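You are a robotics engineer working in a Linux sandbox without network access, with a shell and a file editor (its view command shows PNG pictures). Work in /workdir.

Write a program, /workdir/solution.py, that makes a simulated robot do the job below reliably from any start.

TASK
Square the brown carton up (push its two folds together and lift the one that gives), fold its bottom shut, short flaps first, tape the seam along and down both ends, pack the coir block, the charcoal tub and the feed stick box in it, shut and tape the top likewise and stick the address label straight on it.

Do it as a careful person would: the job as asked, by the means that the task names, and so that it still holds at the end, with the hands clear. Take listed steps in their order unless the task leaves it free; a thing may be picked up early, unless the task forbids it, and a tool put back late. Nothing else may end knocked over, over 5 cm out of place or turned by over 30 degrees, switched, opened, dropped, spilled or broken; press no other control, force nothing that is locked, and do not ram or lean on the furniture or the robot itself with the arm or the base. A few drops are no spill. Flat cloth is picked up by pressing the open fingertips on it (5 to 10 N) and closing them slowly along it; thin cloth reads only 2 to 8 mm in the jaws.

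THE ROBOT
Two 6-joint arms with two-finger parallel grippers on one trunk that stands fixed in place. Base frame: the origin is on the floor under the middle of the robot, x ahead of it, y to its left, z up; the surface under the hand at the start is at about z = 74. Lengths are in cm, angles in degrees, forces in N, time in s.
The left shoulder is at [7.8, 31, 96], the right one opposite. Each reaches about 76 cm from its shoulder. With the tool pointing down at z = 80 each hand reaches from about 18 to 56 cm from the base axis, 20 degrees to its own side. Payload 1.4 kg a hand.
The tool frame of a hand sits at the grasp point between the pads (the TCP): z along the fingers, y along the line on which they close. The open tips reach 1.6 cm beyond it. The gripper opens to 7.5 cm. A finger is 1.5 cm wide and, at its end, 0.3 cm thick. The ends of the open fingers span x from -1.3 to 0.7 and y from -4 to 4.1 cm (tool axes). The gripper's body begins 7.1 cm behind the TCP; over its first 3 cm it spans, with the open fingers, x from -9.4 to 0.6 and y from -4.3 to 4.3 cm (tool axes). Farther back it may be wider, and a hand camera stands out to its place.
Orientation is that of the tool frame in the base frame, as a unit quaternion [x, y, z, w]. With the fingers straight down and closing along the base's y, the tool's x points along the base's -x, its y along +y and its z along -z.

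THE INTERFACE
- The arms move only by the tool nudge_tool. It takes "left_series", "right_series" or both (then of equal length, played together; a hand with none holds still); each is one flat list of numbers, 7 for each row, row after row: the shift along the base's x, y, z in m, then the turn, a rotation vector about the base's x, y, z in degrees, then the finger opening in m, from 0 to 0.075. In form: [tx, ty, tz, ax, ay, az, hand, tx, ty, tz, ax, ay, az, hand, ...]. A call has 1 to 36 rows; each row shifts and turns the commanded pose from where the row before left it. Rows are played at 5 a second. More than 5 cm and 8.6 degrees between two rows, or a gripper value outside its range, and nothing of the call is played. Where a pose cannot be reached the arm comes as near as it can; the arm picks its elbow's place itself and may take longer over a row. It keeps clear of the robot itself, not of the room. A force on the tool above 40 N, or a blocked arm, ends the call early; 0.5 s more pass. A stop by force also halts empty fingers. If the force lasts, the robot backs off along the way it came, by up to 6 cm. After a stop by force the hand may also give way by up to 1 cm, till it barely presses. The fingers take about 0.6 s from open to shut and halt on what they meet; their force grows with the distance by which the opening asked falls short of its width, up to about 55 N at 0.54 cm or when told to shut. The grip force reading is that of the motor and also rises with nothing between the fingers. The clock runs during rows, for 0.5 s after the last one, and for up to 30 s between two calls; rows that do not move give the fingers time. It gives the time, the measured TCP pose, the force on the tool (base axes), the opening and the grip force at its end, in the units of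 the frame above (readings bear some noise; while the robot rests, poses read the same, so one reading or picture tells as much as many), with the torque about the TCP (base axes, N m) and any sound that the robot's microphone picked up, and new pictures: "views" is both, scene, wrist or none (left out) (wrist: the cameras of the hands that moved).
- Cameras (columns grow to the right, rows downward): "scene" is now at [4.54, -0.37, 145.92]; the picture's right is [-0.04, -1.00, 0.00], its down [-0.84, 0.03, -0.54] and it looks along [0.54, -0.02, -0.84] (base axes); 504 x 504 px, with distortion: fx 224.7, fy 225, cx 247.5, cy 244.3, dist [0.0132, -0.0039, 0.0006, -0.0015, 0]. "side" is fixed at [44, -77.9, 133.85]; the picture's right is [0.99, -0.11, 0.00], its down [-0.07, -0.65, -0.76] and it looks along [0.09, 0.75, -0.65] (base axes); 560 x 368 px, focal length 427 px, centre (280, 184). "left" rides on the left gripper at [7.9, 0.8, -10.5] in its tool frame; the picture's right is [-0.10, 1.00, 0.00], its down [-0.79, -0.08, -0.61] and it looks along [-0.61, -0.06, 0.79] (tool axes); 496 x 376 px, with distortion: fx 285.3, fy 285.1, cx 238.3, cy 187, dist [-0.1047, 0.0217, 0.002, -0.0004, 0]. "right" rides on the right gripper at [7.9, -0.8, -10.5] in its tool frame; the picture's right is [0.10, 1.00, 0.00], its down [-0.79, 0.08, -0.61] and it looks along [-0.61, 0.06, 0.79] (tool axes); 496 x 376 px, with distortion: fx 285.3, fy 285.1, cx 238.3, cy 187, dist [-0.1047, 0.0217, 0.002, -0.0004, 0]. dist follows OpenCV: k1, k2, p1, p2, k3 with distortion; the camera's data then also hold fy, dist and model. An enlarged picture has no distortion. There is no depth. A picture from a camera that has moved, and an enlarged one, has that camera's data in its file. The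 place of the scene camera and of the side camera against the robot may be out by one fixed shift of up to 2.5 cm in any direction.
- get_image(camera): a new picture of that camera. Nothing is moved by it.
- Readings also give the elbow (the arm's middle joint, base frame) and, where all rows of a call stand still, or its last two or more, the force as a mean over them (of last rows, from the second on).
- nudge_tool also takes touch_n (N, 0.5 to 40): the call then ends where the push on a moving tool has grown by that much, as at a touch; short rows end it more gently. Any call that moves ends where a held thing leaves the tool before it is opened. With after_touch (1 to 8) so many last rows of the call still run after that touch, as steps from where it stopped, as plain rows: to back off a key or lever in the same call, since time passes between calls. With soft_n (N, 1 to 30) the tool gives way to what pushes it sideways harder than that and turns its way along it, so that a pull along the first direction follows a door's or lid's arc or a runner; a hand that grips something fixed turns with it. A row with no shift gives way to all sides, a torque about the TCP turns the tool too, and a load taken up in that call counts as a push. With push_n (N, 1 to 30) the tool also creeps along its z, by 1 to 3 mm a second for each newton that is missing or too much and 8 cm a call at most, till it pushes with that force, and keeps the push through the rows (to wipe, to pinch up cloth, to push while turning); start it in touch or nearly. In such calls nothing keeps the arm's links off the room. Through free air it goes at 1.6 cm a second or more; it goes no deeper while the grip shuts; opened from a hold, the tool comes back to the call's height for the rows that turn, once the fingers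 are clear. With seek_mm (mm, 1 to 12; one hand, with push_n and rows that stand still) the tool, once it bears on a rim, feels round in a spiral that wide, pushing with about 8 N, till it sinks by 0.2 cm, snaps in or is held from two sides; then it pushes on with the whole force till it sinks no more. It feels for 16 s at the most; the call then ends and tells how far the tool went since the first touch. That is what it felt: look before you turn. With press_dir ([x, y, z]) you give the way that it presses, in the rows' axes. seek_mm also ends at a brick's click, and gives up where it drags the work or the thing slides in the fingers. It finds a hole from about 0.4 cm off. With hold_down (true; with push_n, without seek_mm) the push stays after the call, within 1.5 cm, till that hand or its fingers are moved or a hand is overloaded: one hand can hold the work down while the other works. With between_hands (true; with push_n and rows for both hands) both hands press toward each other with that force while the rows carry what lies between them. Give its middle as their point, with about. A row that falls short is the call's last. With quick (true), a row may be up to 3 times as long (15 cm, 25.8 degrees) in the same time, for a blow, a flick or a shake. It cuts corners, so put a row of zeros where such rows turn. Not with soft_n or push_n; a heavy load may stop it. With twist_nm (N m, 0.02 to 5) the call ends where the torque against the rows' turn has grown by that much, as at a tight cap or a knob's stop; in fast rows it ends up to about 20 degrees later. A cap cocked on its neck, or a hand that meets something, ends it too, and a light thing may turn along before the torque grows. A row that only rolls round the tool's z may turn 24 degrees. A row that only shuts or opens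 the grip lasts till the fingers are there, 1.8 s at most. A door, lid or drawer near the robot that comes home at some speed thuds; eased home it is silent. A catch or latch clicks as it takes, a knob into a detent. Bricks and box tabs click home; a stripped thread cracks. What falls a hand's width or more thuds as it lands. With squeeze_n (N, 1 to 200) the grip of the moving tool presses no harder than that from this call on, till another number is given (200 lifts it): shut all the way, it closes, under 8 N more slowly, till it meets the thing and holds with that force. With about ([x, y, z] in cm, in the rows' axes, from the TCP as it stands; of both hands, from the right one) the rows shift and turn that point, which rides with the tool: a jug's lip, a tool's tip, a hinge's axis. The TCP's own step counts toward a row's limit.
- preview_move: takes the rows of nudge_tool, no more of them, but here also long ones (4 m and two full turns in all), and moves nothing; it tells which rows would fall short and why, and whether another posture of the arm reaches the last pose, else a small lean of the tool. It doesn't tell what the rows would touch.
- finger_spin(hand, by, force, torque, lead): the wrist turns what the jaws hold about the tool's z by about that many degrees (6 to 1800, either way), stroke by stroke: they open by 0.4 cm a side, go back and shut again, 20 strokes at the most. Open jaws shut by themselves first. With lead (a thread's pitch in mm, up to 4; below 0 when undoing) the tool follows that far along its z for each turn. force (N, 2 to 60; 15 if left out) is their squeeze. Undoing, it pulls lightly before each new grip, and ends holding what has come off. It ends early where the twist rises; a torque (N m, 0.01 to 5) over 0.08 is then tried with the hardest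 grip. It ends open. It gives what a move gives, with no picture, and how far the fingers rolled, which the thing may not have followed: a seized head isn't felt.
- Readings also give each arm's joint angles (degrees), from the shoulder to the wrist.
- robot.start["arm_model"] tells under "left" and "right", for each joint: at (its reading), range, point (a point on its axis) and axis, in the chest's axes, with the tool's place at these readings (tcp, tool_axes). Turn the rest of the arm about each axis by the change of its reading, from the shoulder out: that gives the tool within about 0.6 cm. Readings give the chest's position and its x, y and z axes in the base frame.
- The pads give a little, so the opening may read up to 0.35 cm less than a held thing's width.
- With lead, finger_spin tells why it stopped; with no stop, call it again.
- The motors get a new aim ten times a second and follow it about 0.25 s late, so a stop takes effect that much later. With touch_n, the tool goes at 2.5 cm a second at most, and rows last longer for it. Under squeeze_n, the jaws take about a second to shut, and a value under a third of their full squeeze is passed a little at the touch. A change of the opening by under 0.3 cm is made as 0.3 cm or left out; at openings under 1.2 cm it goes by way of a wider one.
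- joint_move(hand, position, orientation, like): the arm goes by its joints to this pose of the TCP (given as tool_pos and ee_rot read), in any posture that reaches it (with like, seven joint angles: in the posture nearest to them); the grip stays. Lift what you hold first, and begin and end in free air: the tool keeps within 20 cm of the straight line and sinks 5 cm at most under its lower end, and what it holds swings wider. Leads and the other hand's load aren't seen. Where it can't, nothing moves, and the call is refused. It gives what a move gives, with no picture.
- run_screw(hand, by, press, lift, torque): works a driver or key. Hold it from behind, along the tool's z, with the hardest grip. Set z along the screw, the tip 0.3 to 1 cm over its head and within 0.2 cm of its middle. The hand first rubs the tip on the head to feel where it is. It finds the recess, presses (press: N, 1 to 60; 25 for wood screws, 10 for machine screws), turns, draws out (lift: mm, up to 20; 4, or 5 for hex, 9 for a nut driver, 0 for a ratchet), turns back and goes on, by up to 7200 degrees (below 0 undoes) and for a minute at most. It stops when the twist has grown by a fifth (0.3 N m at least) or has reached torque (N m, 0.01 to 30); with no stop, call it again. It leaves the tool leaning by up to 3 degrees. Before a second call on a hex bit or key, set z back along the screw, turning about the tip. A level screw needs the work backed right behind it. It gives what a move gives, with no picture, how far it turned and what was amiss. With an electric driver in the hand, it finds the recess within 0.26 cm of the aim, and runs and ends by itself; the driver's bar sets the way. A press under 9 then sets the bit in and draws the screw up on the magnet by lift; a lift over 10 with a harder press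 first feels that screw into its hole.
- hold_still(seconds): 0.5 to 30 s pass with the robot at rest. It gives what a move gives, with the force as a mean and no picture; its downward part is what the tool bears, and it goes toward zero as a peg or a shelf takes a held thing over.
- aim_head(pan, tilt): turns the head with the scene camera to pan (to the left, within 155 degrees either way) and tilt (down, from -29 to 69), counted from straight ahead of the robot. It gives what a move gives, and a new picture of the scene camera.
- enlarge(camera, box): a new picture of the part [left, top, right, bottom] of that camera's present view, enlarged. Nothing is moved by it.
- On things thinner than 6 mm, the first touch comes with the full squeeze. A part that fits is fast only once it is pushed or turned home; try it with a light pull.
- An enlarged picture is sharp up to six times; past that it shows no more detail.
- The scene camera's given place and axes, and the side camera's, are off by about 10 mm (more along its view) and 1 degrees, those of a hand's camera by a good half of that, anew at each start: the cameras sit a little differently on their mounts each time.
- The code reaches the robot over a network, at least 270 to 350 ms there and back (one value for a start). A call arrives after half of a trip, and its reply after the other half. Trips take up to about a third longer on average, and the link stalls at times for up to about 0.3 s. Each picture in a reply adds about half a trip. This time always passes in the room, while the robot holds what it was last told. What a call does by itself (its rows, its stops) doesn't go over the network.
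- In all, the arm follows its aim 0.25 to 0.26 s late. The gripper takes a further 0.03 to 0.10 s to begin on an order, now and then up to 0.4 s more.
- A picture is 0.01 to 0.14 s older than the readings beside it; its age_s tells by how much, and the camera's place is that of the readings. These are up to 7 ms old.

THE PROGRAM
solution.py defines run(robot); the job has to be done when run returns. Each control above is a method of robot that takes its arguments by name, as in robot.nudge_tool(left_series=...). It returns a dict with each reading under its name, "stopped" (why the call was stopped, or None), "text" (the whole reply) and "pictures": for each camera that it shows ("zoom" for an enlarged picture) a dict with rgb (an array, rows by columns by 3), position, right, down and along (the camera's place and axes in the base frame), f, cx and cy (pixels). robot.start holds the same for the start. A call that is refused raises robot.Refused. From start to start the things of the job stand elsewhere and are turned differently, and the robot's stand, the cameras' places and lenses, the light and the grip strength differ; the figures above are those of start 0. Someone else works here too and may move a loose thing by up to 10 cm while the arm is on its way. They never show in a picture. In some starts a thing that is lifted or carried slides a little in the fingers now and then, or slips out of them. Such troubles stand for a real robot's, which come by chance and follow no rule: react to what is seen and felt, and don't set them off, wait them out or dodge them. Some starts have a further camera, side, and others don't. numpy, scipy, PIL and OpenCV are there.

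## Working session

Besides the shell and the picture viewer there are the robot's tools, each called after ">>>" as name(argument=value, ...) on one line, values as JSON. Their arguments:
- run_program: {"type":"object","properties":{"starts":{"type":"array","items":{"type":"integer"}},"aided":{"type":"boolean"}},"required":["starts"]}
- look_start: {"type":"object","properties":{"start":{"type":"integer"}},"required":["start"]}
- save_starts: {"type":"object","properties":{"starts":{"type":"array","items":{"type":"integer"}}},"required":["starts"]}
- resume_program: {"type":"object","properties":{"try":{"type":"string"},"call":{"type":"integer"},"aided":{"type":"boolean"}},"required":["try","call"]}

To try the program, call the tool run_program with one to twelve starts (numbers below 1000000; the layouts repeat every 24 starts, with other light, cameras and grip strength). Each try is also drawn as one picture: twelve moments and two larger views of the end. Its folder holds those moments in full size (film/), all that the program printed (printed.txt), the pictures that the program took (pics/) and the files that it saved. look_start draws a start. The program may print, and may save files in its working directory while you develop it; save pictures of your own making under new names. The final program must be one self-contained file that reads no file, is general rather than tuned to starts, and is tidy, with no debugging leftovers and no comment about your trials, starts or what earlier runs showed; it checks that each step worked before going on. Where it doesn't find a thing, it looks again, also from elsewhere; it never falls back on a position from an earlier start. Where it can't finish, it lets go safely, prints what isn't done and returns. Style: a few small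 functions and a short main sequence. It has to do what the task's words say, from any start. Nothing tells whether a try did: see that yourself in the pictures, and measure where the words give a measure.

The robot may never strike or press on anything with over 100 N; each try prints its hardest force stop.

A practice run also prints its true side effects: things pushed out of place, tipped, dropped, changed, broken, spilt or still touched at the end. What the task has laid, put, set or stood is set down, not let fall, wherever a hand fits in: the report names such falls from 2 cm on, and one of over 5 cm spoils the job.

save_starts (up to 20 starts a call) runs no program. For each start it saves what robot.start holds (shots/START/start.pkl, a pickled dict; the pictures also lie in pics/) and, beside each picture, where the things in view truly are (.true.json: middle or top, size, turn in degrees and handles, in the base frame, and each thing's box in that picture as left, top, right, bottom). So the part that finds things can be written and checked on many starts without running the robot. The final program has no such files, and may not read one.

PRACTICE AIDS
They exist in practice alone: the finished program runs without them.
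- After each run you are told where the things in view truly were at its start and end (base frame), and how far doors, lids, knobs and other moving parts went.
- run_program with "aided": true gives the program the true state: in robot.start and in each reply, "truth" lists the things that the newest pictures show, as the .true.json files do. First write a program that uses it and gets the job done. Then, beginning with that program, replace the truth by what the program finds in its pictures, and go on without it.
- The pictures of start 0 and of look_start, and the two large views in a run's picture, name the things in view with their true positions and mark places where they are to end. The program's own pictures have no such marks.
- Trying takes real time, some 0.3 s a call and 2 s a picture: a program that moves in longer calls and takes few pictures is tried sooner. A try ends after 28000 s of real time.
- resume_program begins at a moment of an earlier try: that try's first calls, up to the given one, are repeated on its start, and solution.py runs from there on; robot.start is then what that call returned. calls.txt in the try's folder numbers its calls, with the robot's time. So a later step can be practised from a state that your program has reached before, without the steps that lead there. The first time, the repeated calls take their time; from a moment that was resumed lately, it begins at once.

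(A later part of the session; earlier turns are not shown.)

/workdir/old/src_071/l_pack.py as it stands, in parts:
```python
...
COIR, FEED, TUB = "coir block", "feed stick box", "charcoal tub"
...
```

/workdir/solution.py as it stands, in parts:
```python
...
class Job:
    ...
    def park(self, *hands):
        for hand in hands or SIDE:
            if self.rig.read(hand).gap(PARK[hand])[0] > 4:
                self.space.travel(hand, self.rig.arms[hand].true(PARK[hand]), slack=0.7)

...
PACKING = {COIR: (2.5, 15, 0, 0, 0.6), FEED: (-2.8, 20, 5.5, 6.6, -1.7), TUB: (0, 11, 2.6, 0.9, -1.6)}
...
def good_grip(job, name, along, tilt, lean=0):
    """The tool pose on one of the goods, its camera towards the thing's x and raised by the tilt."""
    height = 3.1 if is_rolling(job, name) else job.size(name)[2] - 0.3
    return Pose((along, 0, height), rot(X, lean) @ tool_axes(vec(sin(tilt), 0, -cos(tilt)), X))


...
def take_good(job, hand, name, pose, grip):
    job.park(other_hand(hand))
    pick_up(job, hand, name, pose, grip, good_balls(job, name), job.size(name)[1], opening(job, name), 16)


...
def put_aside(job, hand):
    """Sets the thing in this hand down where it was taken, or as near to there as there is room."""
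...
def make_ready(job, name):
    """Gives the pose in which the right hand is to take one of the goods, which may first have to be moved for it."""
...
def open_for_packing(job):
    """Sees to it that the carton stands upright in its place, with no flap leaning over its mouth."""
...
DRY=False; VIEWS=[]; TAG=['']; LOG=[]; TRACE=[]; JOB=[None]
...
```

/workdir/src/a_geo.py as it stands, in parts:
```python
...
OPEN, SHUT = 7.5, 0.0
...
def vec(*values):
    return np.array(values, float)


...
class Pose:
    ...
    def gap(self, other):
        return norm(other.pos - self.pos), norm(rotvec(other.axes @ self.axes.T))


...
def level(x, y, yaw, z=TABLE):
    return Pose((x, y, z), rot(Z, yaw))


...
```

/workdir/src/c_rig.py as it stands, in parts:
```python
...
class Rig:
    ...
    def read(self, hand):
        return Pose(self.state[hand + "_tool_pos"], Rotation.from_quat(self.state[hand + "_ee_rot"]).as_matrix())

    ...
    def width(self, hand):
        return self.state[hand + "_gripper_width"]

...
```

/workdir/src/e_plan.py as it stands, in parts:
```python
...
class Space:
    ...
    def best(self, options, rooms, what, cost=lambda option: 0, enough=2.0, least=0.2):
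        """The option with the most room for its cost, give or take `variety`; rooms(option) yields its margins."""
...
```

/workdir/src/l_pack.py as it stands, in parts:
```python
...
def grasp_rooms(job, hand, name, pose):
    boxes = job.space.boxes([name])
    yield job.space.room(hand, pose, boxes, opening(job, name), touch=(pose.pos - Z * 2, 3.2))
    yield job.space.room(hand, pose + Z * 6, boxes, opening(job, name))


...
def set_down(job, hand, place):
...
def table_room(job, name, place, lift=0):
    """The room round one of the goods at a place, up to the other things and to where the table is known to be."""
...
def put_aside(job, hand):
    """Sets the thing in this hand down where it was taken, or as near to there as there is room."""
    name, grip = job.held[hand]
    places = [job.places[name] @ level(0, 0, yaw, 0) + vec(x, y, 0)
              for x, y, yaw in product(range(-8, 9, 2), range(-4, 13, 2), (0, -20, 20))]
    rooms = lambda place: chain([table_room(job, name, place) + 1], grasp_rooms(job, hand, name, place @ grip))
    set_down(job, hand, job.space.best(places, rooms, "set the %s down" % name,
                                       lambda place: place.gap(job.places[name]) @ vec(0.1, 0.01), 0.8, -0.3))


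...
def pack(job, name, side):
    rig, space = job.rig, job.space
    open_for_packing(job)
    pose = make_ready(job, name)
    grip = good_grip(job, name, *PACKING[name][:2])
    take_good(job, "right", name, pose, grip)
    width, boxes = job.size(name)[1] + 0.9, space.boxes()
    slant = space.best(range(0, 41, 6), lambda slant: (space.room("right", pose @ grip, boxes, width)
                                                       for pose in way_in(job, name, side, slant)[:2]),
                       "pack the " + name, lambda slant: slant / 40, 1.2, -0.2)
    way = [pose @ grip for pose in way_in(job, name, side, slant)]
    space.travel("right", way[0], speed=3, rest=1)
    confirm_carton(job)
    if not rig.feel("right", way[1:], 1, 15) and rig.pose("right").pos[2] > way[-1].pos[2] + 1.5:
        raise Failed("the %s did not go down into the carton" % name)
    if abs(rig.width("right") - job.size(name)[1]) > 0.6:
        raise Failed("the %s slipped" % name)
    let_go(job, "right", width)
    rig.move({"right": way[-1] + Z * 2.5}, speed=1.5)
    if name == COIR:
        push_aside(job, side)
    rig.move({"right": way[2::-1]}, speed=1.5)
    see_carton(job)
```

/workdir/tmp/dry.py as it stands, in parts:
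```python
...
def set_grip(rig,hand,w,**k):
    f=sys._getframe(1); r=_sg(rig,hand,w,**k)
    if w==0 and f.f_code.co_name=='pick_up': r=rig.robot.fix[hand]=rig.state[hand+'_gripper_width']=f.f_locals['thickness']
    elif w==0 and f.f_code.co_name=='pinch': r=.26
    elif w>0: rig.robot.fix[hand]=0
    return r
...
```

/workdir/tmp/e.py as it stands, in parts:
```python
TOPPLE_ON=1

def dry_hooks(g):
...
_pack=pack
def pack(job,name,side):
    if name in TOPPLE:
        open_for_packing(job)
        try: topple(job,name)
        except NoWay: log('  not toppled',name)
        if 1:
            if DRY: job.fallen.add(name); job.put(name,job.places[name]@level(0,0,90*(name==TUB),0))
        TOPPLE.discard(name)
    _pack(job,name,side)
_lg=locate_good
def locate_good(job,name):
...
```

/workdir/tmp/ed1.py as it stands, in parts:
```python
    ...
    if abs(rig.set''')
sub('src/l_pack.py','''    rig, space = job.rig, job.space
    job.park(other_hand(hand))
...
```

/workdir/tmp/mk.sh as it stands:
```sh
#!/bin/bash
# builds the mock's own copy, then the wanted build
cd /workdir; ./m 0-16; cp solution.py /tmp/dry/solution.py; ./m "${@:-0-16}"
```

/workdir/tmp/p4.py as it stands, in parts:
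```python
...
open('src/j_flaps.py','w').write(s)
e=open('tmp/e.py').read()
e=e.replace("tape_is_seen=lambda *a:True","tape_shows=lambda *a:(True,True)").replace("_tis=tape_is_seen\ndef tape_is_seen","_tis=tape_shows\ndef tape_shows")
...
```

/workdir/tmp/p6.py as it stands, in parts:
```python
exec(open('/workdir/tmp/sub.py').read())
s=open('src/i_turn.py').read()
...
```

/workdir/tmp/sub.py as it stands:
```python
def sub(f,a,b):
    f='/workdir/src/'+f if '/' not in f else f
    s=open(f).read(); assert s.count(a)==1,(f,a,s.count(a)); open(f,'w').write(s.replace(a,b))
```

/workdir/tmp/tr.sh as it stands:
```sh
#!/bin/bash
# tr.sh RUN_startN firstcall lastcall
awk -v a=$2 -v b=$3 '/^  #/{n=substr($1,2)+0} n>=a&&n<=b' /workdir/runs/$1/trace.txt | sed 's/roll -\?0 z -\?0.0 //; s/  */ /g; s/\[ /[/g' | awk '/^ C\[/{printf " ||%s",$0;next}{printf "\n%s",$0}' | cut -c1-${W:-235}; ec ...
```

```bash
cd /workdir; for s in 144 145 146 147 149 152 154 155 156 157 163; do echo "== $s"; sed -n '/^-- 7/,$p' runs/095_start$s/log.txt | grep -E "toppled|good |Trouble|lay the|!!" | grep -v "held thing left" | sed 's/P(0.0,0.0.*room/ room/' | cut -c1-130; done
```

```text
== 144
  toppled coir block 90
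    good coir fallen truth tilt 90 [39.6, 8.8, 76.6] P(39.2,8.8,74.0;13)
   > lay the coir block flat left P(39.2,8.8,74.0;-167)  room 3.0 0s
    good coir flat truth tilt 180 [38.4, 12.6, 75.8] P(38.1,12.5,74.0;15)
  toppled feed stick box 0
    good feed flat truth tilt 0 [51.4, 15.5, 75.5] P(51.3,15.5,74.0;79)
  toppled charcoal tub 89
    good char fallen truth tilt 89 [44.8, -4.5, 76.5] P(44.3,-4.5,74.0;162)
Trouble: the hand missed the charcoal tub.
    good char fallen truth tilt 89 [48.8, -2.1, 76.6] P(48.3,-1.9,74.0;57)
== 145
  toppled coir block 0
    good coir flat truth tilt 0 [30.0, -5.6, 75.8] P(30.2,-5.6,74.0;11)
  toppled feed stick box 0
    good feed flat truth tilt 0 [45.7, 12.8, 75.5] P(46.0,13.0,74.0;-4)
  toppled charcoal tub 91
    good char fallen truth tilt 91 [36.2, 16.8, 76.5] P(36.3,16.9,74.0;79)
== 146
  toppled coir block 90
    good coir flat truth tilt 90 [37.0, 10.7, 76.6] P(37.8,10.9,74.0;125)
Trouble: the hand missed the coir block.
    good coir fallen truth tilt 90 [37.5, 10.9, 76.6] P(37.4,10.7,74.0;120)
   > lay the coir block flat left P(37.4,10.7,74.0;120)  room 2.2 0s
Trouble: the coir block was not under the hand.
    good coir fallen truth tilt 90 [32.3, 7.2, 76.6] P(32.3,7.0,74.0;124)
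   > lay the coir block flat left P(32.3,7.0,74.0;124)  room 2.2 0s
    good coir flat truth tilt 0 [35.9, 6.6, 75.8] P(36.0,6.4,74.0;127)
  toppled feed stick box 90
    good feed fallen truth tilt 90 [40.5, 19.4, 76.4] P(40.4,19.1,74.0;168)
   > lay the feed stick box flat left P(40.4,19.1,74.0;168)  room 2.8 0s
    good feed flat truth tilt 0 [41.2, 23.2, 75.5] P(40.9,22.9,74.0;-9)
  toppled charcoal tub 89
    good char fallen truth tilt 89 [30.7, 23.1, 76.6] P(30.2,22.6,74.0;73)
    good char fallen truth tilt 89 [32.7, 12.6, 76.6] P(32.4,12.2,74.0;7)
== 147
  toppled coir block 90
    good coir fallen truth tilt 90 [38.8, 20.3, 76.6] P(38.7,20.0,74.0;1)
   > lay the coir block flat left P(38.7,20.0,74.0;-179)  room 1.7 0s
    good coir flat truth tilt 0 [38.9, 12.2, 75.8] P(39.0,12.0,74.0;-4)
Trouble: the coir block was not under the hand.
    good coir flat truth tilt 0 [36.1, 4.9, 75.8] P(36.2,4.7,74.0;119)
  toppled feed stick box 0
    good feed flat truth tilt 0 [48.2, 12.9, 75.5] P(48.2,12.6,74.0;86)
  toppled charcoal tub 89
    good char fallen truth tilt 89 [44.4, 18.1, 76.6] P(44.0,17.9,74.0;51)
== 149
  !! #332 topple:2782 _mv2. ["left hand out of reach, approached as far as the arm can: row 2 (row 2: the arm would meet the robot
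  toppled coir block 90
    good coir fallen truth tilt 90 [30.0, 7.2, 76.6] P(30.2,7.4,74.0;-7)
   > lay the coir block flat left P(30.2,7.4,74.0;173)  room 1.2 0s
    good coir flat truth tilt None None P(30.9,11.5,74.0;174)
  toppled feed stick box 90
    good feed fallen truth tilt 90 [35.0, 22.2, 76.4] P(35.4,22.2,74.0;172)
   > lay the feed stick box flat left P(35.4,22.2,74.0;172)  room 1.7 0s
    good feed flat truth tilt 180 [33.1, 19.9, 75.5] P(33.5,20.0,74.0;-4)
  toppled charcoal tub 89
    good char fallen truth tilt 89 [39.4, 15.4, 76.6] P(39.3,15.3,74.0;98)
== 152
  toppled coir block 90
    good coir fallen truth tilt 90 [38.0, 6.4, 76.6] P(38.2,6.4,74.0;177)
   > lay the coir block flat left P(38.2,6.4,74.0;177)  room 1.7 0s
    good coir flat truth tilt None None P(38.2,1.1,74.0;180)
  toppled feed stick box 90
    good feed fallen truth tilt 90 [43.0, 6.9, 76.4] P(43.2,6.9,74.0;157)
   > lay the feed stick box flat left P(43.2,6.9,74.0;157)  room 2.4 0s
    good feed flat truth tilt None None P(45.1,7.1,74.0;161)
  toppled charcoal tub 89
    good char fallen truth tilt 89 [51.4, 0.8, 76.6] P(50.6,0.9,74.0;79)
    good char fallen truth tilt 89 [51.2, 0.9, 76.5] P(50.3,1.0,74.0;82)
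== 154
  not toppled coir block
    good coir flat truth tilt 0 [34.0, 3.0, 75.8] P(34.0,2.8,74.0;-2)
  not toppled feed stick box
    good feed flat truth tilt 0 [46.1, 5.8, 75.5] P(46.1,5.5,74.0;91)
  toppled charcoal tub 89
    good char fallen truth tilt 89 [35.7, 15.0, 76.6] P(35.6,14.7,74.0;66)
== 155
  not toppled coir block
    good coir flat truth tilt 0 [40.1, -0.9, 75.8] P(40.0,-1.5,74.0;-4)
Trouble: the hand missed the feed stick box.
Trouble: the hand missed the feed stick box.
  toppled feed stick box 90
    good feed fallen truth tilt 90 [41.0, 6.3, 76.4] P(41.1,5.6,74.0;155)
   > lay the feed stick box flat left P(41.1,5.6,74.0;155)  room 2.2 0s
    good feed flat truth tilt 180 [42.9, 9.1, 75.5] P(42.9,8.3,74.0;158)
  toppled charcoal tub 89
    good char fallen truth tilt 89 [31.7, 7.3, 76.6] P(31.2,6.9,74.0;60)
== 156
  toppled coir block 90
    good coir flat truth tilt 90 [40.3, 4.5, 76.6] P(41.5,3.6,74.0;15)
Trouble: the coir block was not under the hand.
    good coir fallen truth tilt 90 [48.2, -1.5, 76.6] P(48.4,-1.9,74.0;9)
   > lay the coir block flat left P(48.4,-1.9,74.0;-171)  room 1.6 0s
    good coir flat truth tilt 180 [38.8, 2.0, 75.8] P(39.1,1.9,74.0;11)
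  !! #385 topple:2782 _mv2. ["left hand out of reach, approached as far as the arm can: row 5 (row 5: the arm would meet the robot
  toppled feed stick box 90
    good feed fallen truth tilt 90 [45.4, 5.5, 76.4] P(45.7,5.3,74.0;105)
   > lay the feed stick box flat left P(45.7,5.3,74.0;105)  room 2.8 0s
    good feed flat truth tilt 180 [42.1, 4.2, 75.5] P(42.5,4.1,74.0;100)
  toppled charcoal tub 89
    good char fallen truth tilt 89 [37.5, 15.4, 76.6] P(37.6,15.3,74.0;57)
== 157
  not toppled coir block
    good coir flat truth tilt 0 [27.7, 9.2, 75.8] P(28.2,9.0,74.0;116)
  toppled feed stick box 90
    good feed fallen truth tilt 90 [32.1, 9.2, 76.4] P(32.1,8.7,74.0;121)
   > lay the feed stick box flat left P(32.1,8.7,74.0;121)  room 1.7 0s
    good feed flat truth tilt 180 [32.6, 11.1, 75.5] P(32.5,10.6,74.0;125)
  toppled charcoal tub 89
    good char fallen truth tilt 89 [40.8, 6.3, 76.6] P(40.0,6.1,74.0;128)
== 163
Trouble: the coir block was not under the hand.
  not toppled coir block
    good coir flat truth tilt 0 [36.4, -5.2, 75.8] P(36.2,-5.3,74.0;4)
  toppled feed stick box 90
    good feed fallen truth tilt 90 [47.2, 14.9, 76.4] P(47.7,15.0,74.0;78)
   > lay the feed stick box flat left P(47.7,15.0,74.0;78)  room 1.8 0s
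    good feed flat truth tilt None None P(41.4,6.6,74.0;76)
  toppled charcoal tub 89
    good char fallen truth tilt 89 [35.6, 15.9, 76.6] P(35.8,16.0,74.0;71)
```

```bash
cd /workdir && sed -n '/^-- 7/,$p' runs/095_start148/log.txt | grep -v "held thing left" | cut -c1-190 | head -90; for s in 144 146 147 152 155 156 163; do echo "== $s"; sed '/^-- 7/,$d' runs/095_start$s/log.txt | grep Trouble; done
```

```text
-- 7 turn the carton upright done, call 302, t 1007, real 2162
    locate:1127  coir b P(42.1,-0.3,74.0;-4) err [ 0.  -0.1] 0
   no topple left P(42.1,-0.3,74.0;176) P(0.0,0.0,3.3;-3) -0.96 [4. 4. 0.] -1 0.2 [-0.13  1.09  3.1   2.47  0.85  4.42  3.44]
   no topple left P(42.1,-0.3,74.0;176) P(0.0,0.0,3.3;-6) -0.7 [4. 8. 0.] -1 1.2 [ 0.09 -0.2   2.13  3.19  1.89  4.9   4.08]
  not toppled coir block
    locate:1127  coir b P(42.1,-0.4,74.0;-4) err [-0.  -0.2] 0
    good coir flat truth tilt 0 [42.1, -0.2, 75.8] P(42.1,-0.4,74.0;-4)
   > bring the coir block near right P(42.1,-0.4,74.0;176) P(0.0,0.0,3.3;0) -1.42 P(42.5,-2.0,74.0;-40) room 2.2 0s
    confirm:1182  coir b P(42.1,0.2,74.0;-4) err [-0.   0.4] -0
    confirm:1182  coir b P(42.0,0.1,74.0;-3) err [-0.1  0.3] 1
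    locate:1127  coir b P(42.7,-2.5,74.0;138) err [ 0.2 -0.1] -3
   > take the coir block P(42.7,-2.5,74.0;-42) room 2.1 0s
    confirm:1182  coir b P(42.7,-2.4,74.0;141) err [ 0.2 -0. ] -0
  !! #323 pick_up:1192 feel. ["stopped in row 7 (right hand): the force on the tool changed by as much as was asked; the commanded pose now lies on the row's line, as far along as the tool g
  !! #324 pick_up:1192 feel. ["stopped in row 2 (right hand): the force on the tool changed by as much as was asked; the commanded pose now lies on the row's line, as far along as the tool g
Trouble: the hand met something on its way to the coir block.
    saw C[ 42.9 -24.9  26.9 270. ] roll 0 z -0.0 ang 88 bb=90 fb=90 lb=90 rb=90 q0.86  err [-0.2 -0.  -0.4 -0. ] ang +0 
    locate:1127  coir b P(48.0,-3.3,74.0;142) err [ 0.2 -0.2] 1
    good coir flat truth tilt 0 [47.8, -3.1, 75.8] P(48.0,-3.3,74.0;142)
   > draw the coir block clear [-2.9  -0.78  0.  ] room 2.6 0s
   > draw the coir block clear right (array([ 0.,  0., -1.]), array([ 0.8, -0.6,  0. ])) room 2.5 0s
    locate:1127  coir b P(46.1,-3.9,74.0;140) err [-0.2 -0.2] -1
   > bring the coir block near right P(46.1,-3.9,74.0;-40) P(0.0,0.0,3.3;2) -0.8 P(38.5,-4.0,74.0;-140) room 2.2 0s
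    confirm:1182  coir b P(46.5,-3.8,74.0;141) err [ 0.2 -0.1] 0
    confirm:1182  coir b P(46.2,-3.7,74.0;141) err [-0.1  0. ] 0
    saw C[ 42.9 -25.   26.8 270. ] roll 0 z -0.0 ang 87 bb=90 fb=90 lb=90 rb=90 rt=-2 q0.83  err [-0.2 -0.1 -0.6 -0. ] ang -1 
    locate:1127  coir b P(46.9,-3.1,74.0;142) err [ 0.2 -0. ] -0
    good coir flat truth tilt 0 [46.7, -3.1, 75.8] P(46.9,-3.1,74.0;142)
   > bring the coir block near right P(46.9,-3.1,74.0;-38) P(0.0,0.0,3.3;-0) 0.31 P(36.5,-2.0,74.0;160) room 1.8 0s
    confirm:1182  coir b P(46.9,-3.2,74.0;142) err [ 0.2 -0.1] 0
    confirm:1182  coir b P(47.0,-3.4,74.0;142) err [ 0.3 -0.3] 0
    saw C[ 42.9 -25.   26.7 270. ] roll 0 z -0.0 ang 87 bb=90 fb=90 lb=90 rb=90 bt=2 q0.83  err [-0.2 -0.1 -0.6 -0. ] ang -1 
    locate:1127  coir b P(47.1,-2.6,74.0;142) err [ 0.2 -0. ] -0
    good coir flat truth tilt 0 [46.9, -2.6, 75.8] P(47.1,-2.6,74.0;142)
   > draw the coir block clear [-5.  0.  0.] room 3.3 0s
   > draw the coir block clear right (array([ 0.2,  0.1, -1. ]), array([-0.9,  0.3, -0.1])) room 2.3 0s
    locate:1127  coir b P(43.8,-2.8,74.0;142) err [ 0.  -0.1] -0
   > take the coir block P(43.8,-2.8,74.0;-38) room 1.7 0s
    confirm:1182  coir b P(44.0,-2.6,74.0;142) err [0.3 0. ] -0
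    confirm:1182  coir b P(43.7,-2.5,74.0;142) err [-0.   0.1] -1
   > pack the coir block 0 room 2.2 0s
    saw C[ 43.  -25.3  28.2 270. ] roll 0 z -0.0 ang 86 bb=90 fb=90 lb=90 rb=90 rt=-3 q0.88  err [-0.2 -0.1 -0.7 -0.1] ang -1 
-- 8 pack the coir block done, call 412, t 1374, real 2796
    locate:1127  feed s P(37.8,9.6,74.0;99) err [ 0.2 -0. ] -1
   > topple left P(37.8,9.6,74.0;99) P(0.0,0.0,2.7;-1) -0.86 [ 4. -4.  0.] 1 0.2 room 0.4 1s
    confirm:1182  feed s P(37.2,9.8,74.0;100) err [-0.4  0.2] 0
    confirm:1182  feed s P(37.2,10.0,74.0;100) err [-0.4  0.4] 0
  toppled feed stick box 90
    locate:1127  feed s P(38.9,5.0,74.0;101) err [1.  0.1] 2
    good feed fallen truth tilt 90 [37.9, 4.9, 76.4] P(38.0,4.7,74.0;99)
   > lay the feed stick box flat left P(38.0,4.7,74.0;99) P(0.0,0.0,4.5;0) -1.32 [3. 0. 0.] 1 room 1.7 0s
    confirm:1182  feed s P(37.7,4.9,74.0;99) err [-0.2  0. ] -0
    confirm:1182  feed s P(37.5,5.2,74.0;99) err [-0.4  0.3] 0
    saw C[ 42.9 -25.2  28.3 270. ] roll 0 z -0.0 ang 88 bb=90 fb=90 lb=90 rb=90 rt=-3 q0.90  err [-0.3  0.  -0.6 -0.1] ang +0 
    locate:1127  feed s P(38.2,4.7,74.0;98) err [ 0.1 -0.1] -0
    good feed fallen truth tilt 90 [38.1, 4.8, 76.4] P(38.2,4.7,74.0;98)
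   > lay the feed stick box flat left P(38.2,4.7,74.0;98) P(0.0,0.0,4.5;0) -1.45 [ 3. -3.  0.] 1 room 1.4 0s
    confirm:1182  feed s P(37.9,4.9,74.0;98) err [-0.2  0.1] -0
    confirm:1182  feed s P(37.8,4.9,74.0;98) err [-0.3  0.1] -0
    locate:1127  feed s P(38.1,1.3,74.0;94) err [ 0.2 -0.1] -1
    good feed flat truth tilt 180 [37.9, 1.4, 75.5] P(38.1,1.3,74.0;94)
   > bring the feed stick box near left P(38.1,1.3,74.0;94) P(0.0,0.0,2.7;0) -1.45 P(32.5,-2.0,74.0;180) room 2.2 0s
    confirm:1182  feed s P(37.7,1.4,74.0;95) err [-0.2 -0. ] -0
    confirm:1182  feed s P(37.5,1.4,74.0;95) err [-0.4 -0. ] -0
   > take the feed stick box P(33.3,-1.9,74.0;180) room 1.7 0s
   > pack the feed stick box 0 room 1.3 0s
    saw C[ 42.9 -25.2  28.9 270. ] roll 0 z -0.0 ang 87 bb=90 fb=90 lb=90 rb=90 lt=2 rt=-3 q0.94  err [-0.3 -0.1 -0.1  0.1] ang -1 
-- 9 pack the feed stick box done, call 486, t 1590, real 3136
    locate:1127  charco P(29.2,8.7,74.0;-23) err [ 0.2 -0. ] 0
   > topple left P(29.2,8.7,74.0;142) P(0.0,0.0,5.3;0) -1.45 [ 0. -4.  0.] -1 0.2 room 1.0 0s
    confirm:1182  charco P(28.7,8.5,74.0;-23) err [-0.3 -0.2] 0
    confirm:1182  charco P(28.6,8.6,74.0;-23) err [-0.4 -0.1] 0
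  toppled charcoal tub 89
    locate:1127  charco P(32.5,9.5,74.0;2) err [-0.5  0.2] 0
    good char fallen truth tilt 89 [33.0, 9.3, 76.6] P(33.0,9.3,74.0;51)
   > take the charcoal tub P(33.0,9.3,74.0;141) room 2.5 0s
    confirm:1182  charco P(33.0,9.6,74.0;52) err [0.  0.3] -0
    confirm:1182  charco P(32.4,9.9,74.0;57) err [-0.6  0.6] -0
   > pack the charcoal tub 0 room 2.1 0s
  !! #510 pack:2407 feel. ["stopped in row 22 (right hand): the force on the tool changed by as much as was asked; the commanded pose now lies on the row's line, as far along as the tool got
  !! #511 pack:2407 feel. ["stopped in row 25 (right hand): the force on the tool changed by as much as was asked; the commanded pose now lies on the row's line, as far along as the tool got
  !! #512 pack:2407 feel. ["stopped in row 25 (right hand): the force on the tool changed by as much as was asked; the commanded pose now lies on the row's line, as far along as the tool got
Trouble: the charcoal tub did not go down into the carton.
    saw C[ 42.7 -25.2  28.9 270. ] roll 0 z -0.0 ang 87 bb=90 fb=90 lb=90 rb=90 lt=3 rt=-3 q0.94  err [-0.3  0.  -0.7 -0. ] ang -1 
   no set the charcoal tub down P(24.4,17.9,74.0;37) [-2.88 -4.62 -4.62]
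   no set the charcoal tub down P(24.4,15.9,74.0;37) [-2.18 -4.75 -4.75]
Trouble: found no way to set the charcoal tub down.
    saw C[ 42.7 -25.2  29.2 270. ] roll 0 z -0.0 ang 88 bb=90 fb=90 lb=90 rb=90 lt=3 rt=-3 q0.95  err [-0.3 -0.  -0.3 -0. ] ang +0 
   no set the charcoal tub down P(24.4,17.9,74.0;37) [-2.88 -4.62 -4.62]
   no set the charcoal tub down P(24.4,15.9,74.0;37) [-2.18 -4.75 -4.75]
== 144
== 146
== 147
== 152
== 155
== 156
== 163
```

```bash
cd /workdir && sed -n '/^def look_again/,$p' src/g_look.py; W=210 tmp/tr.sh 095_start148 503 514 | cut -c1-250
```

```text
def look_again(job, view, kind, before):
    """The pose in which a new picture shows a thing, or None if it has been moved."""
    seen = np.uint8(~job.hidden(view, before.pos, kind is not FLAT))
    per_cm, pose = view.focal[0] / norm(view.camera.pos - before.pos), before
    turn = 40 * (len(kind.yaws) > 1) / np.ptp(kind.rim.points, axis=0).max()
    for step, reach in ((0.4, 14), (0.2, 3), (0.08, 2)):
        strength = rim_strength(view, seen, kind.rim, max(1, 0.4 * step * per_cm))
        moves = step * np.array(list(product(range(-reach, reach + 1), range(-reach, reach + 1), {-2 * turn, 0, 2 * turn})))
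        pose = max((pose @ level(*move, 0) for move in moves),
                   key=lambda pose: strength(pose) - norm(pose.pos - before.pos) / 80)
    found, ahead = strength(pose) > 0.3, heading(bearing(view.camera.axes[:, 2]))
    if steepness(view) < 44:
        pose -= 0.7 * ahead * ((pose.pos - before.pos) @ ahead)
    return pose if found and pose.gap(before)[0] < 2.3 else None


def confirm(job, view, name):
    """Checks in a new picture that a thing still lies there, and gives the small shift that it shows."""
    before = job.places[name]
    pose = look_again(job, view, job.kind(name), before)
    if pose is None:
        raise Failed("the %s was not under the hand" % name)
    job.put(name, pose)
    return pose @ before.inverse()


def pick_up(job, hand, name, pose, grip, balls, thickness, opening, squeeze):
    """Comes down on a thing, making sure on the way that it is still there, and lifts it."""
    rig = job.rig
    job.space.travel(hand, pose @ grip + Z * 7, width=opening, rest=1)
    view = rig.look(hand)
    pose = confirm(job, view, name) @ pose
    if not rig.feel(hand, [pose @ grip + Z * 4.5, pose @ grip], 1.2, 14):
        raise Failed("the hand met something on its way to the " + name)
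    if steepness(view) > 34:
        confirm(job, rig.look(hand), name)
    if abs(rig.set_grip(hand, SHUT, squeeze_n=squeeze) - thickness) > 0.6:
        job.fallen ^= {name} & {COIR, FEED}  # from some sides a box looks the same whichever way it lies
        raise Failed("the hand missed the " + name)
    job.hold(hand, name, grip, balls)
    rig.move({hand: rig.aim(hand) + Z * 5}, speed=1.5, rest=1)
    if abs(rig.width(hand) - thickness) > 0.6:
        raise Failed("the %s slipped" % name)


def table_edge(sight, flat):
    """Where the table begins, as far as the robot's stand lets it be seen."""
    xs = np.arange(19.5, flat.pos[0], 0.25)
    pixels = sight.view.pixels([[(x, y, TABLE) for y in range(-55, 10)] for x in xs])
    table = (sample(sight.evidence["plain"], pixels) > 0).mean(1) > 0.2
    return xs[np.argmax(np.convolve(table, np.ones(8), "valid"))]


def poster_box(sight, edge):
    """The poster as a wall, from the step in brightness at its foot."""
    bright, line = tints(sight.view.rgb)[..., 2], np.outer(np.linspace(-19, 19, 40), Y)

    def step(pose):
        before, behind = (sight.view.pixels(pose @ (line + X * depth)) for depth in (-0.7, 0.9))
        plain = np.minimum(*(sample(sight.evidence["plain"], pixels) for pixels in (before, behind))) > 0
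        return ((sample(bright, behind) - sample(bright, before)).clip(-0.15, 0.15) * plain).mean()
    foot = max((level(*place) for place in product(np.arange(edge + 36, edge + 58, 0.7), (-25, -15, -5), range(-30, 31, 2))),
               key=step)
    return foot @ Pose(axes=rot(Y, 15)) @ Pose((10, 0, 12)), vec(10, 30, 18)


def look_round(job):
    """Finds the flat carton, the table's edge, the poster and all the things."""
    flat = search(job, FLAT, vec(42, -22, TABLE), 28, "carton")
    job.seen = Carton(flat)
    job.expect(job.seen)
    view = job.rig.zoom(around_point(vec(52, -18, TABLE), 42))
    sight = Sight(view, job.hidden(view, flat.pos, False))
    job.edge = table_edge(sight, flat)
    job.space.things["poster"] = [poster_box(sight, job.edge)]
    for name in KINDS:
        middle = vec(job.edge + 20, flat.pos[1] + (-35 if name == GUN else 24), TABLE)
        pose = spot(job, view, KINDS[name], middle, 30)
        locate(job, name, *((pose.pos, 14) if pose else (middle, 30)))


def calibrate(job):
    """Both hands and the head look at the flat carton, which tells how far their readings are off."""
    rig, space = job.rig, job.space
    survey = Survey(rig, job.carton.pose)
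    look_from_head = lambda: rig.zoom(survey.carton @ (FLAT_MIDDLE + CUBE * (16, 23, 1)))
    survey.add(look_from_head(), 45)
    for hand in ("right", "left"):
        views = []
        for pose in looking_poses(space, hand, survey.carton @ FLAT_MIDDLE, 7):
            space.travel(hand, pose, rest=2)
            views.append(rig.look(hand))
            find_mount(rig.arms[hand], views)
            survey.add(rig.locate(views[-1]), 66 if len(views) < 3 else 36)
        job.park(hand)
    flat, count = fit_flat(look_from_head(), survey.carton)
    if count < 70 or flat.gap(survey.carton)[0] > 0.3 or len(survey.matches) < 10:
        raise Failed("the carton did not lie still, or was hard to see")


def get_to_know(job):
    job.rig.move(PARK, speed=4)
    job.rig.face_table()
    look_round(job)
    calibrate(job)
    look_round(job)
    job.homes = dict(job.places)

 #504 t1647 pick_up:1192 feel. R tip[32.5 10.1 75.6] lag[-0.1 0.1 0. ] F[-0. -0. 1.] w7.21 || C[43.1 -25.2 29. 270. ] ang 87 bb=90 fb=90 lb=90
 confirm:1182 charco P(32.4,9.9,74.0;57) err [-0.6 0.6] -0
 #506 t1651 pick_up:1196 set_. R tip[32.5 10.1 75.5] lag[-0.2 0.1 -0.1] F[1. -1. 0.] w5.58 || C[43.1 -25.2 29. 270. ] ang 87 bb=90 fb=90 lb=90
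 #507 t1653 pick_up:1200 _mv2. R tip[32.6 9.9 80.2] lag[0. -0. -0.3] F[0. 1. -1.] w5.56 || C[43.1 -25.2 29. 270. ] ang 87 bb=90 fb=90 lb=90 | char in hand [-0.3 0.3 -0.2]
 > pack the charcoal tub 0 room 2.1 0s
 #508 t1658 pack:2405 trav. R tip[41.8 -22.5 95.7] lag[-0.1 -0.2 -0.1] F[4. -0. 1.] w5.56 || C[43.1 -25.2 29. 270. ] ang 87 bb=90 fb=90 lb=90 | char in hand [-0.5 -0. -0.1]
 #510 t1668 pack:2407 feel. R tip[40. -23.1 78.3] lag[0. 0. 0.] F[2. -1. 2.] w5.58 || C[43.1 -25.2 29.2 270. ] ang 87 bb=90 fb=90 lb=90 rb=90 | char in hand [-0.5 -0. 0.2]
 !! #510 pack:2407 feel. ["stopped in row 22 (right hand): the force on the tool changed by as much as was asked; the commanded pose now lies on the row's line, as far along as the tool got"]
 #511 t1678 pack:2407 feel. R tip[39.7 -23.3 78.1] lag[0. 0. 0.] F[4. -2. 3.] w5.56 || C[43. -25.2 29.5 270. ] ang 87 bb=90 fb=90 lb=90 rb=90 bt=-2 | char in hand [-0.6 -0. 0.4]
 !! #511 pack:2407 feel. ["stopped in row 25 (right hand): the force on the tool changed by as much as was asked; the commanded pose now lies on the row's line, as far along as the tool got"]
 #512 t1689 pack:2407 feel. R tip[39.7 -23.4 78.1] lag[0. 0. 0.] F[3. -2. 4.] w5.56 || C[43. -25.2 29.5 270. ] ang 87 bb=90 fb=90 lb=90 rb=90 bt=-2 | char in hand [-0.7 -0.1 0.4]
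 !! #512 pack:2407 feel. ["stopped in row 25 (right hand): the force on the tool changed by as much as was asked; the commanded pose now lies on the row's line, as far along as the tool got"]
Trouble: the charcoal tub did not go down into the carton.
 #513 t1690 back_off:2528 let_. L tip[23.5 41.2 97.6] lag[0. 0. 0.] F[1. -0. 0.] w7.50 || C[43. -25.2 29.5 270. ] ang 87 bb=90 fb=90 lb=90 rb=90 bt=-2 | char in hand [-0.7 -0.1 0.4]
 #514 t1692 withdraw:880 _mv2. L tip[23.6 41.2 99. ] lag[-0. 0. -0.1] F[-2. -2. -2.] w7.50 || C[43. -25.2 29.5 270. ] ang 87 bb=90 fb=90 lb=90 rb=90 bt=-2 | char in hand [-0.7 -0.1 0.4]
```

```bash
cd /workdir && sed -n '/^-- 8/,/^-- 9/p' runs/095_start155/log.txt | cut -c1-150 | head -16; grep -n "set_" runs/095_start155/trace.txt | grep pick_up | cut -c1-130; echo; sed -n '/^-- 9/,/^-- 10/p' runs/095_start144/log.txt | cut -c1-150 | head -16;  grep -n "set_" runs/095_start144/trace.txt | grep pick_up | cut -c1-130 | tail -3; sed -n '/^def locate_good/,/^def look_again/p' src/g_look.py
```

```text
-- 8 pack the coir block done, call 348, t 1189, real 2554
    locate:1127  feed s P(41.3,8.3,74.0;146) err [ 0.  -0.6] 2
   > topple left P(41.3,8.3,74.0;146) P(0.0,0.0,2.7;0) -1.42 [-4. -4.  0.] -1 0.2 room 0.6 0s
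    confirm:1182  feed s P(41.5,8.8,74.0;144) err [ 0.2 -0.1] -0
    confirm:1182  feed s P(42.6,8.8,74.0;148) err [3.1 8.9] 4
Trouble: the hand missed the feed stick box.
    saw C[ 42.8 -25.3  29.7 270. ] roll 0 z -0.0 ang 87 bb=90 fb=90 lb=90 rb=90 q0.89  err [-0.1 -0.3  0.3  0.1] ang -1 
    locate:1127  feed s P(38.9,-0.6,74.0;136) err [-0.6 -0.5] -8
   > topple left P(38.9,-0.6,74.0;136) P(0.0,0.0,4.5;0) -1.15 [0. 4. 0.] -1 0.2 room 1.3 1s
    confirm:1182  feed s P(39.1,0.5,74.0;142) err [-0.4  0.6] -2
Trouble: the hand missed the feed stick box.
    saw C[ 42.8 -25.3  29.6 270. ] roll 0 z -0.0 ang 87 bb=90 fb=90 lb=90 rb=90 q0.89  err [-0.1 -0.3  0.2  0.1] ang -1 
    locate:1127  feed s P(39.0,-1.7,74.0;148) err [ 0.2 -0.6] 3
   > topple left P(39.0,-1.7,74.0;148) P(0.0,0.0,2.7;0) -1.42 [0. 4. 0.] -1 0.2 room 0.6 0s
    confirm:1182  feed s P(39.0,-1.4,74.0;145) err [ 0.2 -0.3] 0
    confirm:1182  feed s P(38.9,-1.3,74.0;144) err [ 0.1 -0.2] -1
56:  #55 t191 pick_up:1196 set_. R tip[ 40.1 -62.1  75.3] lag[ 0.  -0.1  0.1] F[-2.  3.  0.] w2.17
353:  #225 t811 pick_up:1196 set_. R tip[ 34.9 -67.6  75.2] lag[ 0.  -0.1  0.2] F[0. 0. 2.] w2.17
547:  #319 t1092 pick_up:1196 set_. R tip[40.  -0.8 75.5] lag[-0.1 -0.  -0.2] F[ 0. -1.  0.] w5.18
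573:  #333 t1141 pick_up:1196 set_. R tip[44.9 -6.2 75.6] lag[-0.1 -0.1 -0.2] F[ 1.  1. -0.] w5.18
610:  #354 t1214 pick_up:1196 set_. L tip[41.6  8.3 75.2] lag[-0.1 -0.3  0.1] F[-0. -1.  0.] w0.00
635:  #368 t1250 pick_up:1196 set_. L tip[39.7 -0.1 77.2] lag[ 0.  -0.2  0.1] F[-2.  2.  0.] w0.00
661:  #383 t1288 pick_up:1196 set_. L tip[39.2 -1.8 75.1] lag[-0.  -0.3 -0. ] F[-0. -0. -1.] w4.68
685:  #396 t1327 pick_up:1196 set_. L tip[41.   6.2 77. ] lag[ 0.  -0.1  0.1] F[ 1. -1.  2.] w2.91
709:  #409 t1364 pick_up:1196 set_. R tip[43.4  9.2 74.9] lag[-0.2 -0.1 -0.2] F[-1. -2.  1.] w4.96
737:  #424 t1414 pick_up:1196 set_. R tip[37.5  6.2 75.1] lag[-0.1  0.  -0.2] F[-1. -0.  2.] w4.71
770:  #443 t1485 pick_up:1196 set_. L tip[28.9  3.9 77.8] lag[-0.1 -0.2  0.1] F[-0. -0. -0.] w5.08
796:  #457 t1525 pick_up:1196 set_. R tip[31.   7.8 75.3] lag[-0.3  0.1 -0.3] F[ 0. -0.  1.] w5.58

-- 9 pack the feed stick box done, call 403, t 1314, real 2676
    locate:1127  charco P(68.3,-1.9,74.0;42) err [-0.1  0.1] 0
   > topple right P(68.3,-1.9,74.0;-153) P(0.0,0.0,5.3;0) -0.75 [-12.   8.   0.] -1 0.2 room 0.8 0s
    confirm:1182  charco P(68.4,-1.7,74.0;42) err [0.  0.3] 0
  toppled charcoal tub 89
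    locate:1127  charco P(44.1,-4.5,74.0;32) err [-0.7 -0. ] -0
    good char fallen truth tilt 89 [44.8, -4.5, 76.5] P(44.3,-4.5,74.0;162)
   > bring the charcoal tub near left P(44.3,-4.5,74.0;72) P(0.0,0.0,3.1;0) -0.4 P(45.2,0.0,74.0;140) room 1.2 0s
    confirm:1182  charco P(42.6,-5.7,74.0;163) err [-2.2 -1.2] 0
Trouble: the hand missed the charcoal tub.
    saw C[ 41.8 -21.3  33.3 270. ] roll 0 z -0.0 ang 88 bb=90 fb=90 lb=90 rb=90 q0.95  err [-0.4  0.1  0.2 -0. ] ang +0 
    locate:1127  charco P(48.3,-1.9,74.0;57) err [-0.5  0.2] -0
    good char fallen truth tilt 89 [48.8, -2.1, 76.6] P(48.3,-1.9,74.0;57)
   > take the charcoal tub P(48.3,-1.9,74.0;-33) room 2.3 0s
    confirm:1182  charco P(49.0,-2.0,74.0;54) err [0.2 0.1] -0
    confirm:1182  charco P(49.1,-1.9,74.0;47) err [0.3 0.2] 0
684:  #408 t1337 pick_up:1196 set_. R tip[69.4 -0.9 77.9] lag[-0.1  0.2 -0.3] F[-2.  0. -0.] w5.05
713:  #425 t1389 pick_up:1196 set_. L tip[42.3 -6.9 76. ] lag[ 0.1 -0.1 -0. ] F[ 1. -1.  0.] w0.00
742:  #443 t1438 pick_up:1196 set_. R tip[49.3 -2.1 75.6] lag[-0.   0.2  0.1] F[1. 3. 1.] w5.57
def locate_good(job, name):
    """Looks for one of the goods, and at whether it lies as it should or has fallen on its side."""
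    locate(job, name)
    middle, other = job.places[name].pos, (KINDS if name in job.fallen else FALLEN)[name]
    view = job.rig.zoom(around_point(middle, 12))
    quality = Sight(view, job.hidden(view, middle)).quality(job.kind(name).shape, job.places[name])
    pose = spot(job, view, other, middle, 4, max(0.5, quality + 0.08))
    if pose:
        job.fallen ^= {name}
        job.put(name, pose)


def rim_strength(view, seen, rim, blur):
    """A function that tells how well the rim of a thing in some pose lies on the picture's edges, from 0 to 1."""
    tint = cv2.split(cv2.GaussianBlur(tints(view.rgb), (0, 0), blur))

    def strength(pose):
        at, normal = rim.in_view(view, pose)
        shown = view.shows(at, 2 * blur) & (sample(seen, at, 0) > 0)
        across = at[shown, None] + blur * normal[shown, None] * vec(-1.5, 0, 1.5)[:, None]
        steps = np.linalg.norm([np.diff(sample(channel, across)) for channel in tint], axis=0).sum(1) ** 2
        return (steps / (steps + 0.02)).sum() / (0.7 * len(steps) + 0.3 * len(at))
    return strength


def steepness(view):
    """How far a camera looks down, in degrees; a flat view tells badly how far off a thing is."""
    return np.degrees(np.arcsin(-view.camera.axes[2, 2]))


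def look_again(job, view, kind, before):
```

```bash
cd /workdir && python - <<'E'
exec(open('tmp/sub.py').read())
sub('src/l_pack.py','way[-1].pos[2] + 1.5:','way[-1].pos[2] + 2.2:')
sub('src/l_pack.py','''    places = [job.places[name] @ level(0, 0, yaw, 0) + vec(x, y, 0)
              for x, y, yaw in product(range(-8, 9, 2), range(-4, 13, 2), (0, -20, 20))]
    rooms = lambda place: chain([table_room(job, name, place) + 1], grasp_rooms(job, hand, name, place @ grip))
    set_down(job, hand, job.space.best(places, rooms, "set the %s down" % name,
                                       lambda place: place.gap(job.places[name]) @ vec(0.1, 0.01), 0.8, -0.3))
''','''    places = [job.places[name] @ level(0, 0, yaw, 0) + vec(x, y, 0)
              for x, y, yaw in product(range(-8, 9, 2), range(-4, 13, 2), range(0, 360, 15))]
    rooms = lambda place: chain([table_room(job, name, place) + 1], grasp_rooms(job, hand, name, place @ grip))
    set_down(job, hand, job.space.best(places, rooms, "set the %s down" % name,
                                       lambda place: place.gap(job.places[name])[0] / 10, 1.5, -0.3))
''')
sub('src/g_look.py','''    if abs(rig.set_grip(hand, SHUT, squeeze_n=squeeze) - thickness) > 0.6:
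        job.fallen ^= {name} & {COIR, FEED}  # from some sides a box looks the same whichever way it lies
''','''    if abs(rig.set_grip(hand, SHUT, squeeze_n=squeeze) - thickness) > 0.6:
        if name in (COIR, FEED) and (name in job.fallen or rig.width(hand) > 1):
            job.fallen ^= {name}  # from some sides a box looks the same whichever way it lies
''')
E
cat tmp/dry.py | head -70; sed -n '/^def locate(/,/^def locate_good/p' src/g_look.py; sed -n '/^def search/,/^def locate(/p' src/g_look.py
```

```text
"""dry.py START [+v]: dry run of solution.py on a kinematic mock (no contacts; perception = expectation)"""
import sys,os,pickle,copy,glob,json,numpy as np
S=int(sys.argv[1]); os.makedirs('/tmp/dry/%d'%S,exist_ok=True); os.chdir('/tmp/dry/%d'%S)
g={'__name__':'sol'}; exec(compile(open('/tmp/dry/solution.py').read(),'solution.py','exec'),g); globals().update({k:v for k,v in g.items() if k[0]!='_'})
g['DRY']=True; g['_ONCE']=True
for x in sys.argv[2:]:
    if x[0]!='+':
        a,b=map(int,x.split('-')); g['_FIRST'],g['_LAST']=a,b
        if a: g['_RESUME']='ck_%d.pkl'%(a-1)
def _rp(s):
    L=sys._getframe(1).f_locals
    return vec(0,3*(L.get('height',-9)>0),-3*(L.get('along',0)>11.5))
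Strip.roller=_rp; Strip.centre=lambda s:0
LAY=pickle.load(open('/workdir/tmp/layouts.pkl','rb'))[S]
def get_to_know(job):
    job.rig.move(PARK,speed=4); job.edge=LAY['edge']; job.expect(Carton(level(*LAY['flat'])))
    job.space.things['poster']=[(level(*LAY['poster'])@Pose(axes=rot(Y,15))@Pose((10,0,12)),vec(10,30,18))]
    for n in KINDS: job.put(n,level(*LAY[n],KINDS[n].z))
    if '+cal' in sys.argv:
      for h in SIDE:
        P=looking_poses(job.space,h,job.carton.pose@FLAT_MIDDLE,7); log('poses',len(P))
        for p in P: job.space.travel(h,p)
        job.park(h)
    job.homes=dict(job.places)
def see_carton(job,shut=None):
    if shut is None: job.park()
    f=sys._getframe(1).f_code.co_name
    if '+noise' in sys.argv and f in('turn_to','shift_to') and job.carton.angle>60:
        st=job.carton.stance(); k=1 if f=='turn_to' else .4
        job.expect(job.carton.moved(*(st+k*RNG.uniform((-1,-.7,-2.5,0),(1,.7,4.5,0)))))
    if '+bent' in sys.argv and f=='turn_to' and job.carton.stance()[3]>260:
        job.expect(job.carton.changed(flaps={((LONG+SHORT)[S%4],TOP):20}))
RNG=np.random.default_rng(S+sum(int(a[5:]) for a in sys.argv if a.startswith('+seed')))
def touch(rig,hand,d,dist): rig.move({hand:rig.aim(hand)+d*(dist-1.5)}); return rig.pose(hand)
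_sg=Rig.set_grip
def set_grip(rig,hand,w,**k):
    f=sys._getframe(1); r=_sg(rig,hand,w,**k)
    if w==0 and f.f_code.co_name=='pick_up': r=rig.robot.fix[hand]=rig.state[hand+'_gripper_width']=f.f_locals['thickness']
    elif w==0 and f.f_code.co_name=='pinch': r=.26
    elif w>0: rig.robot.fix[hand]=0
    return r
Rig.look=Rig.zoom=lambda *a:0
_way=Space.way
def way(s,hand,goal,width=None):
    w=_way(s,hand,goal,width)
    if len(s.loads[hand]):
        x=min(p.pos[0] for p in w)-LAY['edge']
        if x<4 and x<min(w[0].pos[0],w[-1].pos[0])-LAY['edge']-1: log('   DRY: load',len(s.loads[hand]),'edge%+.0f'%x,'from',w[0].pos.round(0),'to',goal.pos.round(0))
    return w
Space.way=way
Rig.touch=touch; Rig.set_grip=set_grip
g.update(get_to_know=get_to_know,see_carton=see_carton,confirm_carton=lambda job:0,see_flat=lambda job:0,confirm_flat=lambda job,slack:job.carton.pose,
  locate=lambda *a,**k:0,confirm=lambda *a:Pose(),steepness=lambda v:60)
if 'dry_hooks' in g: g['dry_hooks'](g)
class Refused(Exception): pass
class Mock:
    Refused=Refused
    def __init__(s):
        g['_reg']()
        if g['_RESUME']: n,s.s0,job=pickle.load(open(g['_RESUME'],'rb')); st=job.rig.state
        else: st=s.s0=pickle.load(open('/workdir/shots/%s/start.pkl'%S,'rb'))
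        st=dict(st,truth=[]); s.start=dict(st); s.st=dict(st); s.fix={h:0 for h in SIDE}
        s.p={h:(job.rig.sent[h] if g['_RESUME'] else Pose(st[h+'_tool_pos'],Rotation.from_quat(st[h+'_ee_rot']).as_matrix())) for h in SIDE}
    def out(s,**k):
        for h,p in s.p.items(): s.st[h+'_tool_pos']=list(p.pos); s.st[h+'_ee_rot']=list(Rotation.from_matrix(p.axes).as_quat())
        s.st.update(stopped=None,text=' rip'); return dict(s.st,**k)
    def nudge_tool(s,**k):
        text=''
        for h in SIDE:
            if h+'_series' in k:
def locate(job, name, middle=None, radius=14):
    """Looks for a thing round where it was; else farther off, and then more closely where it is found."""
    kind, middle = job.kind(name), job.places[name].pos if middle is None else middle
    pose = radius <= 20 and spot(job, job.rig.zoom(around_point(middle, radius)), kind, middle, radius)
    if not pose:
        pose = search(job, kind, search(job, kind, middle, 30, name).pos, 18 if name == GUN else 12, name)
    job.put(name, pose)


def locate_good(job, name):
def search(job, kind, middle, radius, what):
    for view in views_of(job, middle, radius):
        pose = spot(job, view, kind, middle, radius)
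        if pose:
            return pose
    raise Failed("the %s is not to be seen" % what)


def locate(job, name, middle=None, radius=14):
```

```bash
cd /workdir && python - <<'E'
s=open('tmp/e.py').read()
s=s.replace("TOPPLE_ON=1\n","")
s=s.replace("""    _pack(job,name,side)
""","""    if DRY and '+aside' in _sys.argv:
        open_for_packing(job); pose=make_ready(job,name); take_good(job,'right',name,pose,good_grip(job,name,*PACKING[name][:2])); job.park(); put_aside(job,'right')
    _pack(job,name,side)
""")
open('tmp/e.py','w').write(s)
E
tmp/mk.sh 0-16; (timeout 300 python tmp/dry.py 4 0-10 +v +aside > /tmp/d4.out 2>&1 &  timeout 300 python tmp/dry.py 17 0-10 +v +aside > /tmp/d17.out 2>&1; wait); for f in 4 17; do sed -n '/-- 7/,$p' /tmp/d$f.out | grep -E "set the|take the|Trouble|^--|no |step|DRY|near|Error" | cut -c1-160 | head -40; done; python tmp/final.py; wc -l solution.py
```

```text
-- 7 turn the carton upright done, call 187, t 459, real 28
   > bring the coir block near right P(42.1,-0.2,74.0;176) P(0.0,0.0,3.3;0) -1.42 P(42.5,-2.0,74.0;-40) room 2.3 0s
   > take the coir block P(42.5,-2.0,74.0;-40) room 2.1 0s
   > set the coir block down P(42.5,0.0,74.0;95) room -0.1 1s
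   DRY: load 12 edge-6 from [ 20. -57. 102.] to [42.  2. 83.]
   > bring the coir block near left P(42.5,0.0,74.0;95) P(0.0,0.0,3.3;0) -1.45 P(38.5,-2.0,74.0;180) room 2.4 0s
   > take the coir block P(38.5,-2.0,74.0;180) room 2.0 0s
-- 8 pack the coir block done, call 237, t 588, real 35
   > bring the feed stick box near left P(37.6,9.6,74.0;100) P(0.0,0.0,2.7;-1) -0.86 P(32.5,-10.0,74.0;-120) room 1.7 0s
   > take the feed stick box P(32.5,-10.0,74.0;-120) room 2.0 0s
   DRY: load 12 edge-6 from [34. -7. 84.] to [ 20. -57. 100.]
   > set the feed stick box down P(34.5,-12.0,74.0;75) room -0.3 2s
    raise Failed("found no free way for the %s hand" % hand)
sol.Failed: found no free way for the right hand
-- 7 turn the carton upright done, call 197, t 485, real 22
   > bring the coir block near left P(24.4,11.3,74.0;-155) P(0.0,0.0,3.3;1) -0.86 P(25.5,8.0,74.0;100) room 2.4 0s
   > take the coir block P(25.5,8.0,74.0;-80) room 1.8 0s
   > set the coir block down P(25.5,4.0,74.0;115) room -0.0 1s
   DRY: load 12 edge-1 from [ 20. -57. 102.] to [24.  6. 83.]
   > take the coir block P(25.5,4.0,74.0;-65) room 1.6 0s
-- 8 pack the coir block done, call 236, t 587, real 27
   > bring the feed stick box near left P(34.4,12.4,74.0;88) P(0.0,0.0,2.7;0) -0.3 P(31.5,10.0,74.0;120) room 1.8 0s
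   > take the feed stick box P(31.5,10.0,74.0;120) room 1.9 0s
   > set the feed stick box down P(31.5,8.0,74.0;105) room -0.1 1s
   DRY: load 12 edge-1 from [ 20. -57. 102.] to [32.  5. 83.]
   > bring the feed stick box near left P(31.5,8.0,74.0;105) P(0.0,0.0,2.7;0) -1.45 P(31.5,10.0,74.0;120) room 2.1 0s
   > take the feed stick box P(31.5,10.0,74.0;120) room 1.9 0s
-- 9 pack the feed stick box done, call 281, t 698, real 36
   > bring the charcoal tub near left P(22.7,22.4,74.0;107) P(0.0,0.0,5.3;0) -1.32 P(25.5,12.0,74.0;-130) room 2.2 0s
   DRY: load 12 edge+2 from [23. 22. 84.] to [26. 12. 85.]
   > take the charcoal tub P(25.5,12.0,74.0;140) room 3.5 0s
   > set the charcoal tub down P(25.5,12.0,74.0;140) room 2.7 0s
   DRY: load 12 edge-1 from [ 20. -57. 102.] to [26. 12. 85.]
   > take the charcoal tub P(25.5,12.0,74.0;140) room 3.5 0s
-- 10 pack the charcoal tub done, call 314, t 788, real 42
local unused on_strip ['_angle']
2605 lines; longest 125 ; over 125: 0
2604 solution.py
```

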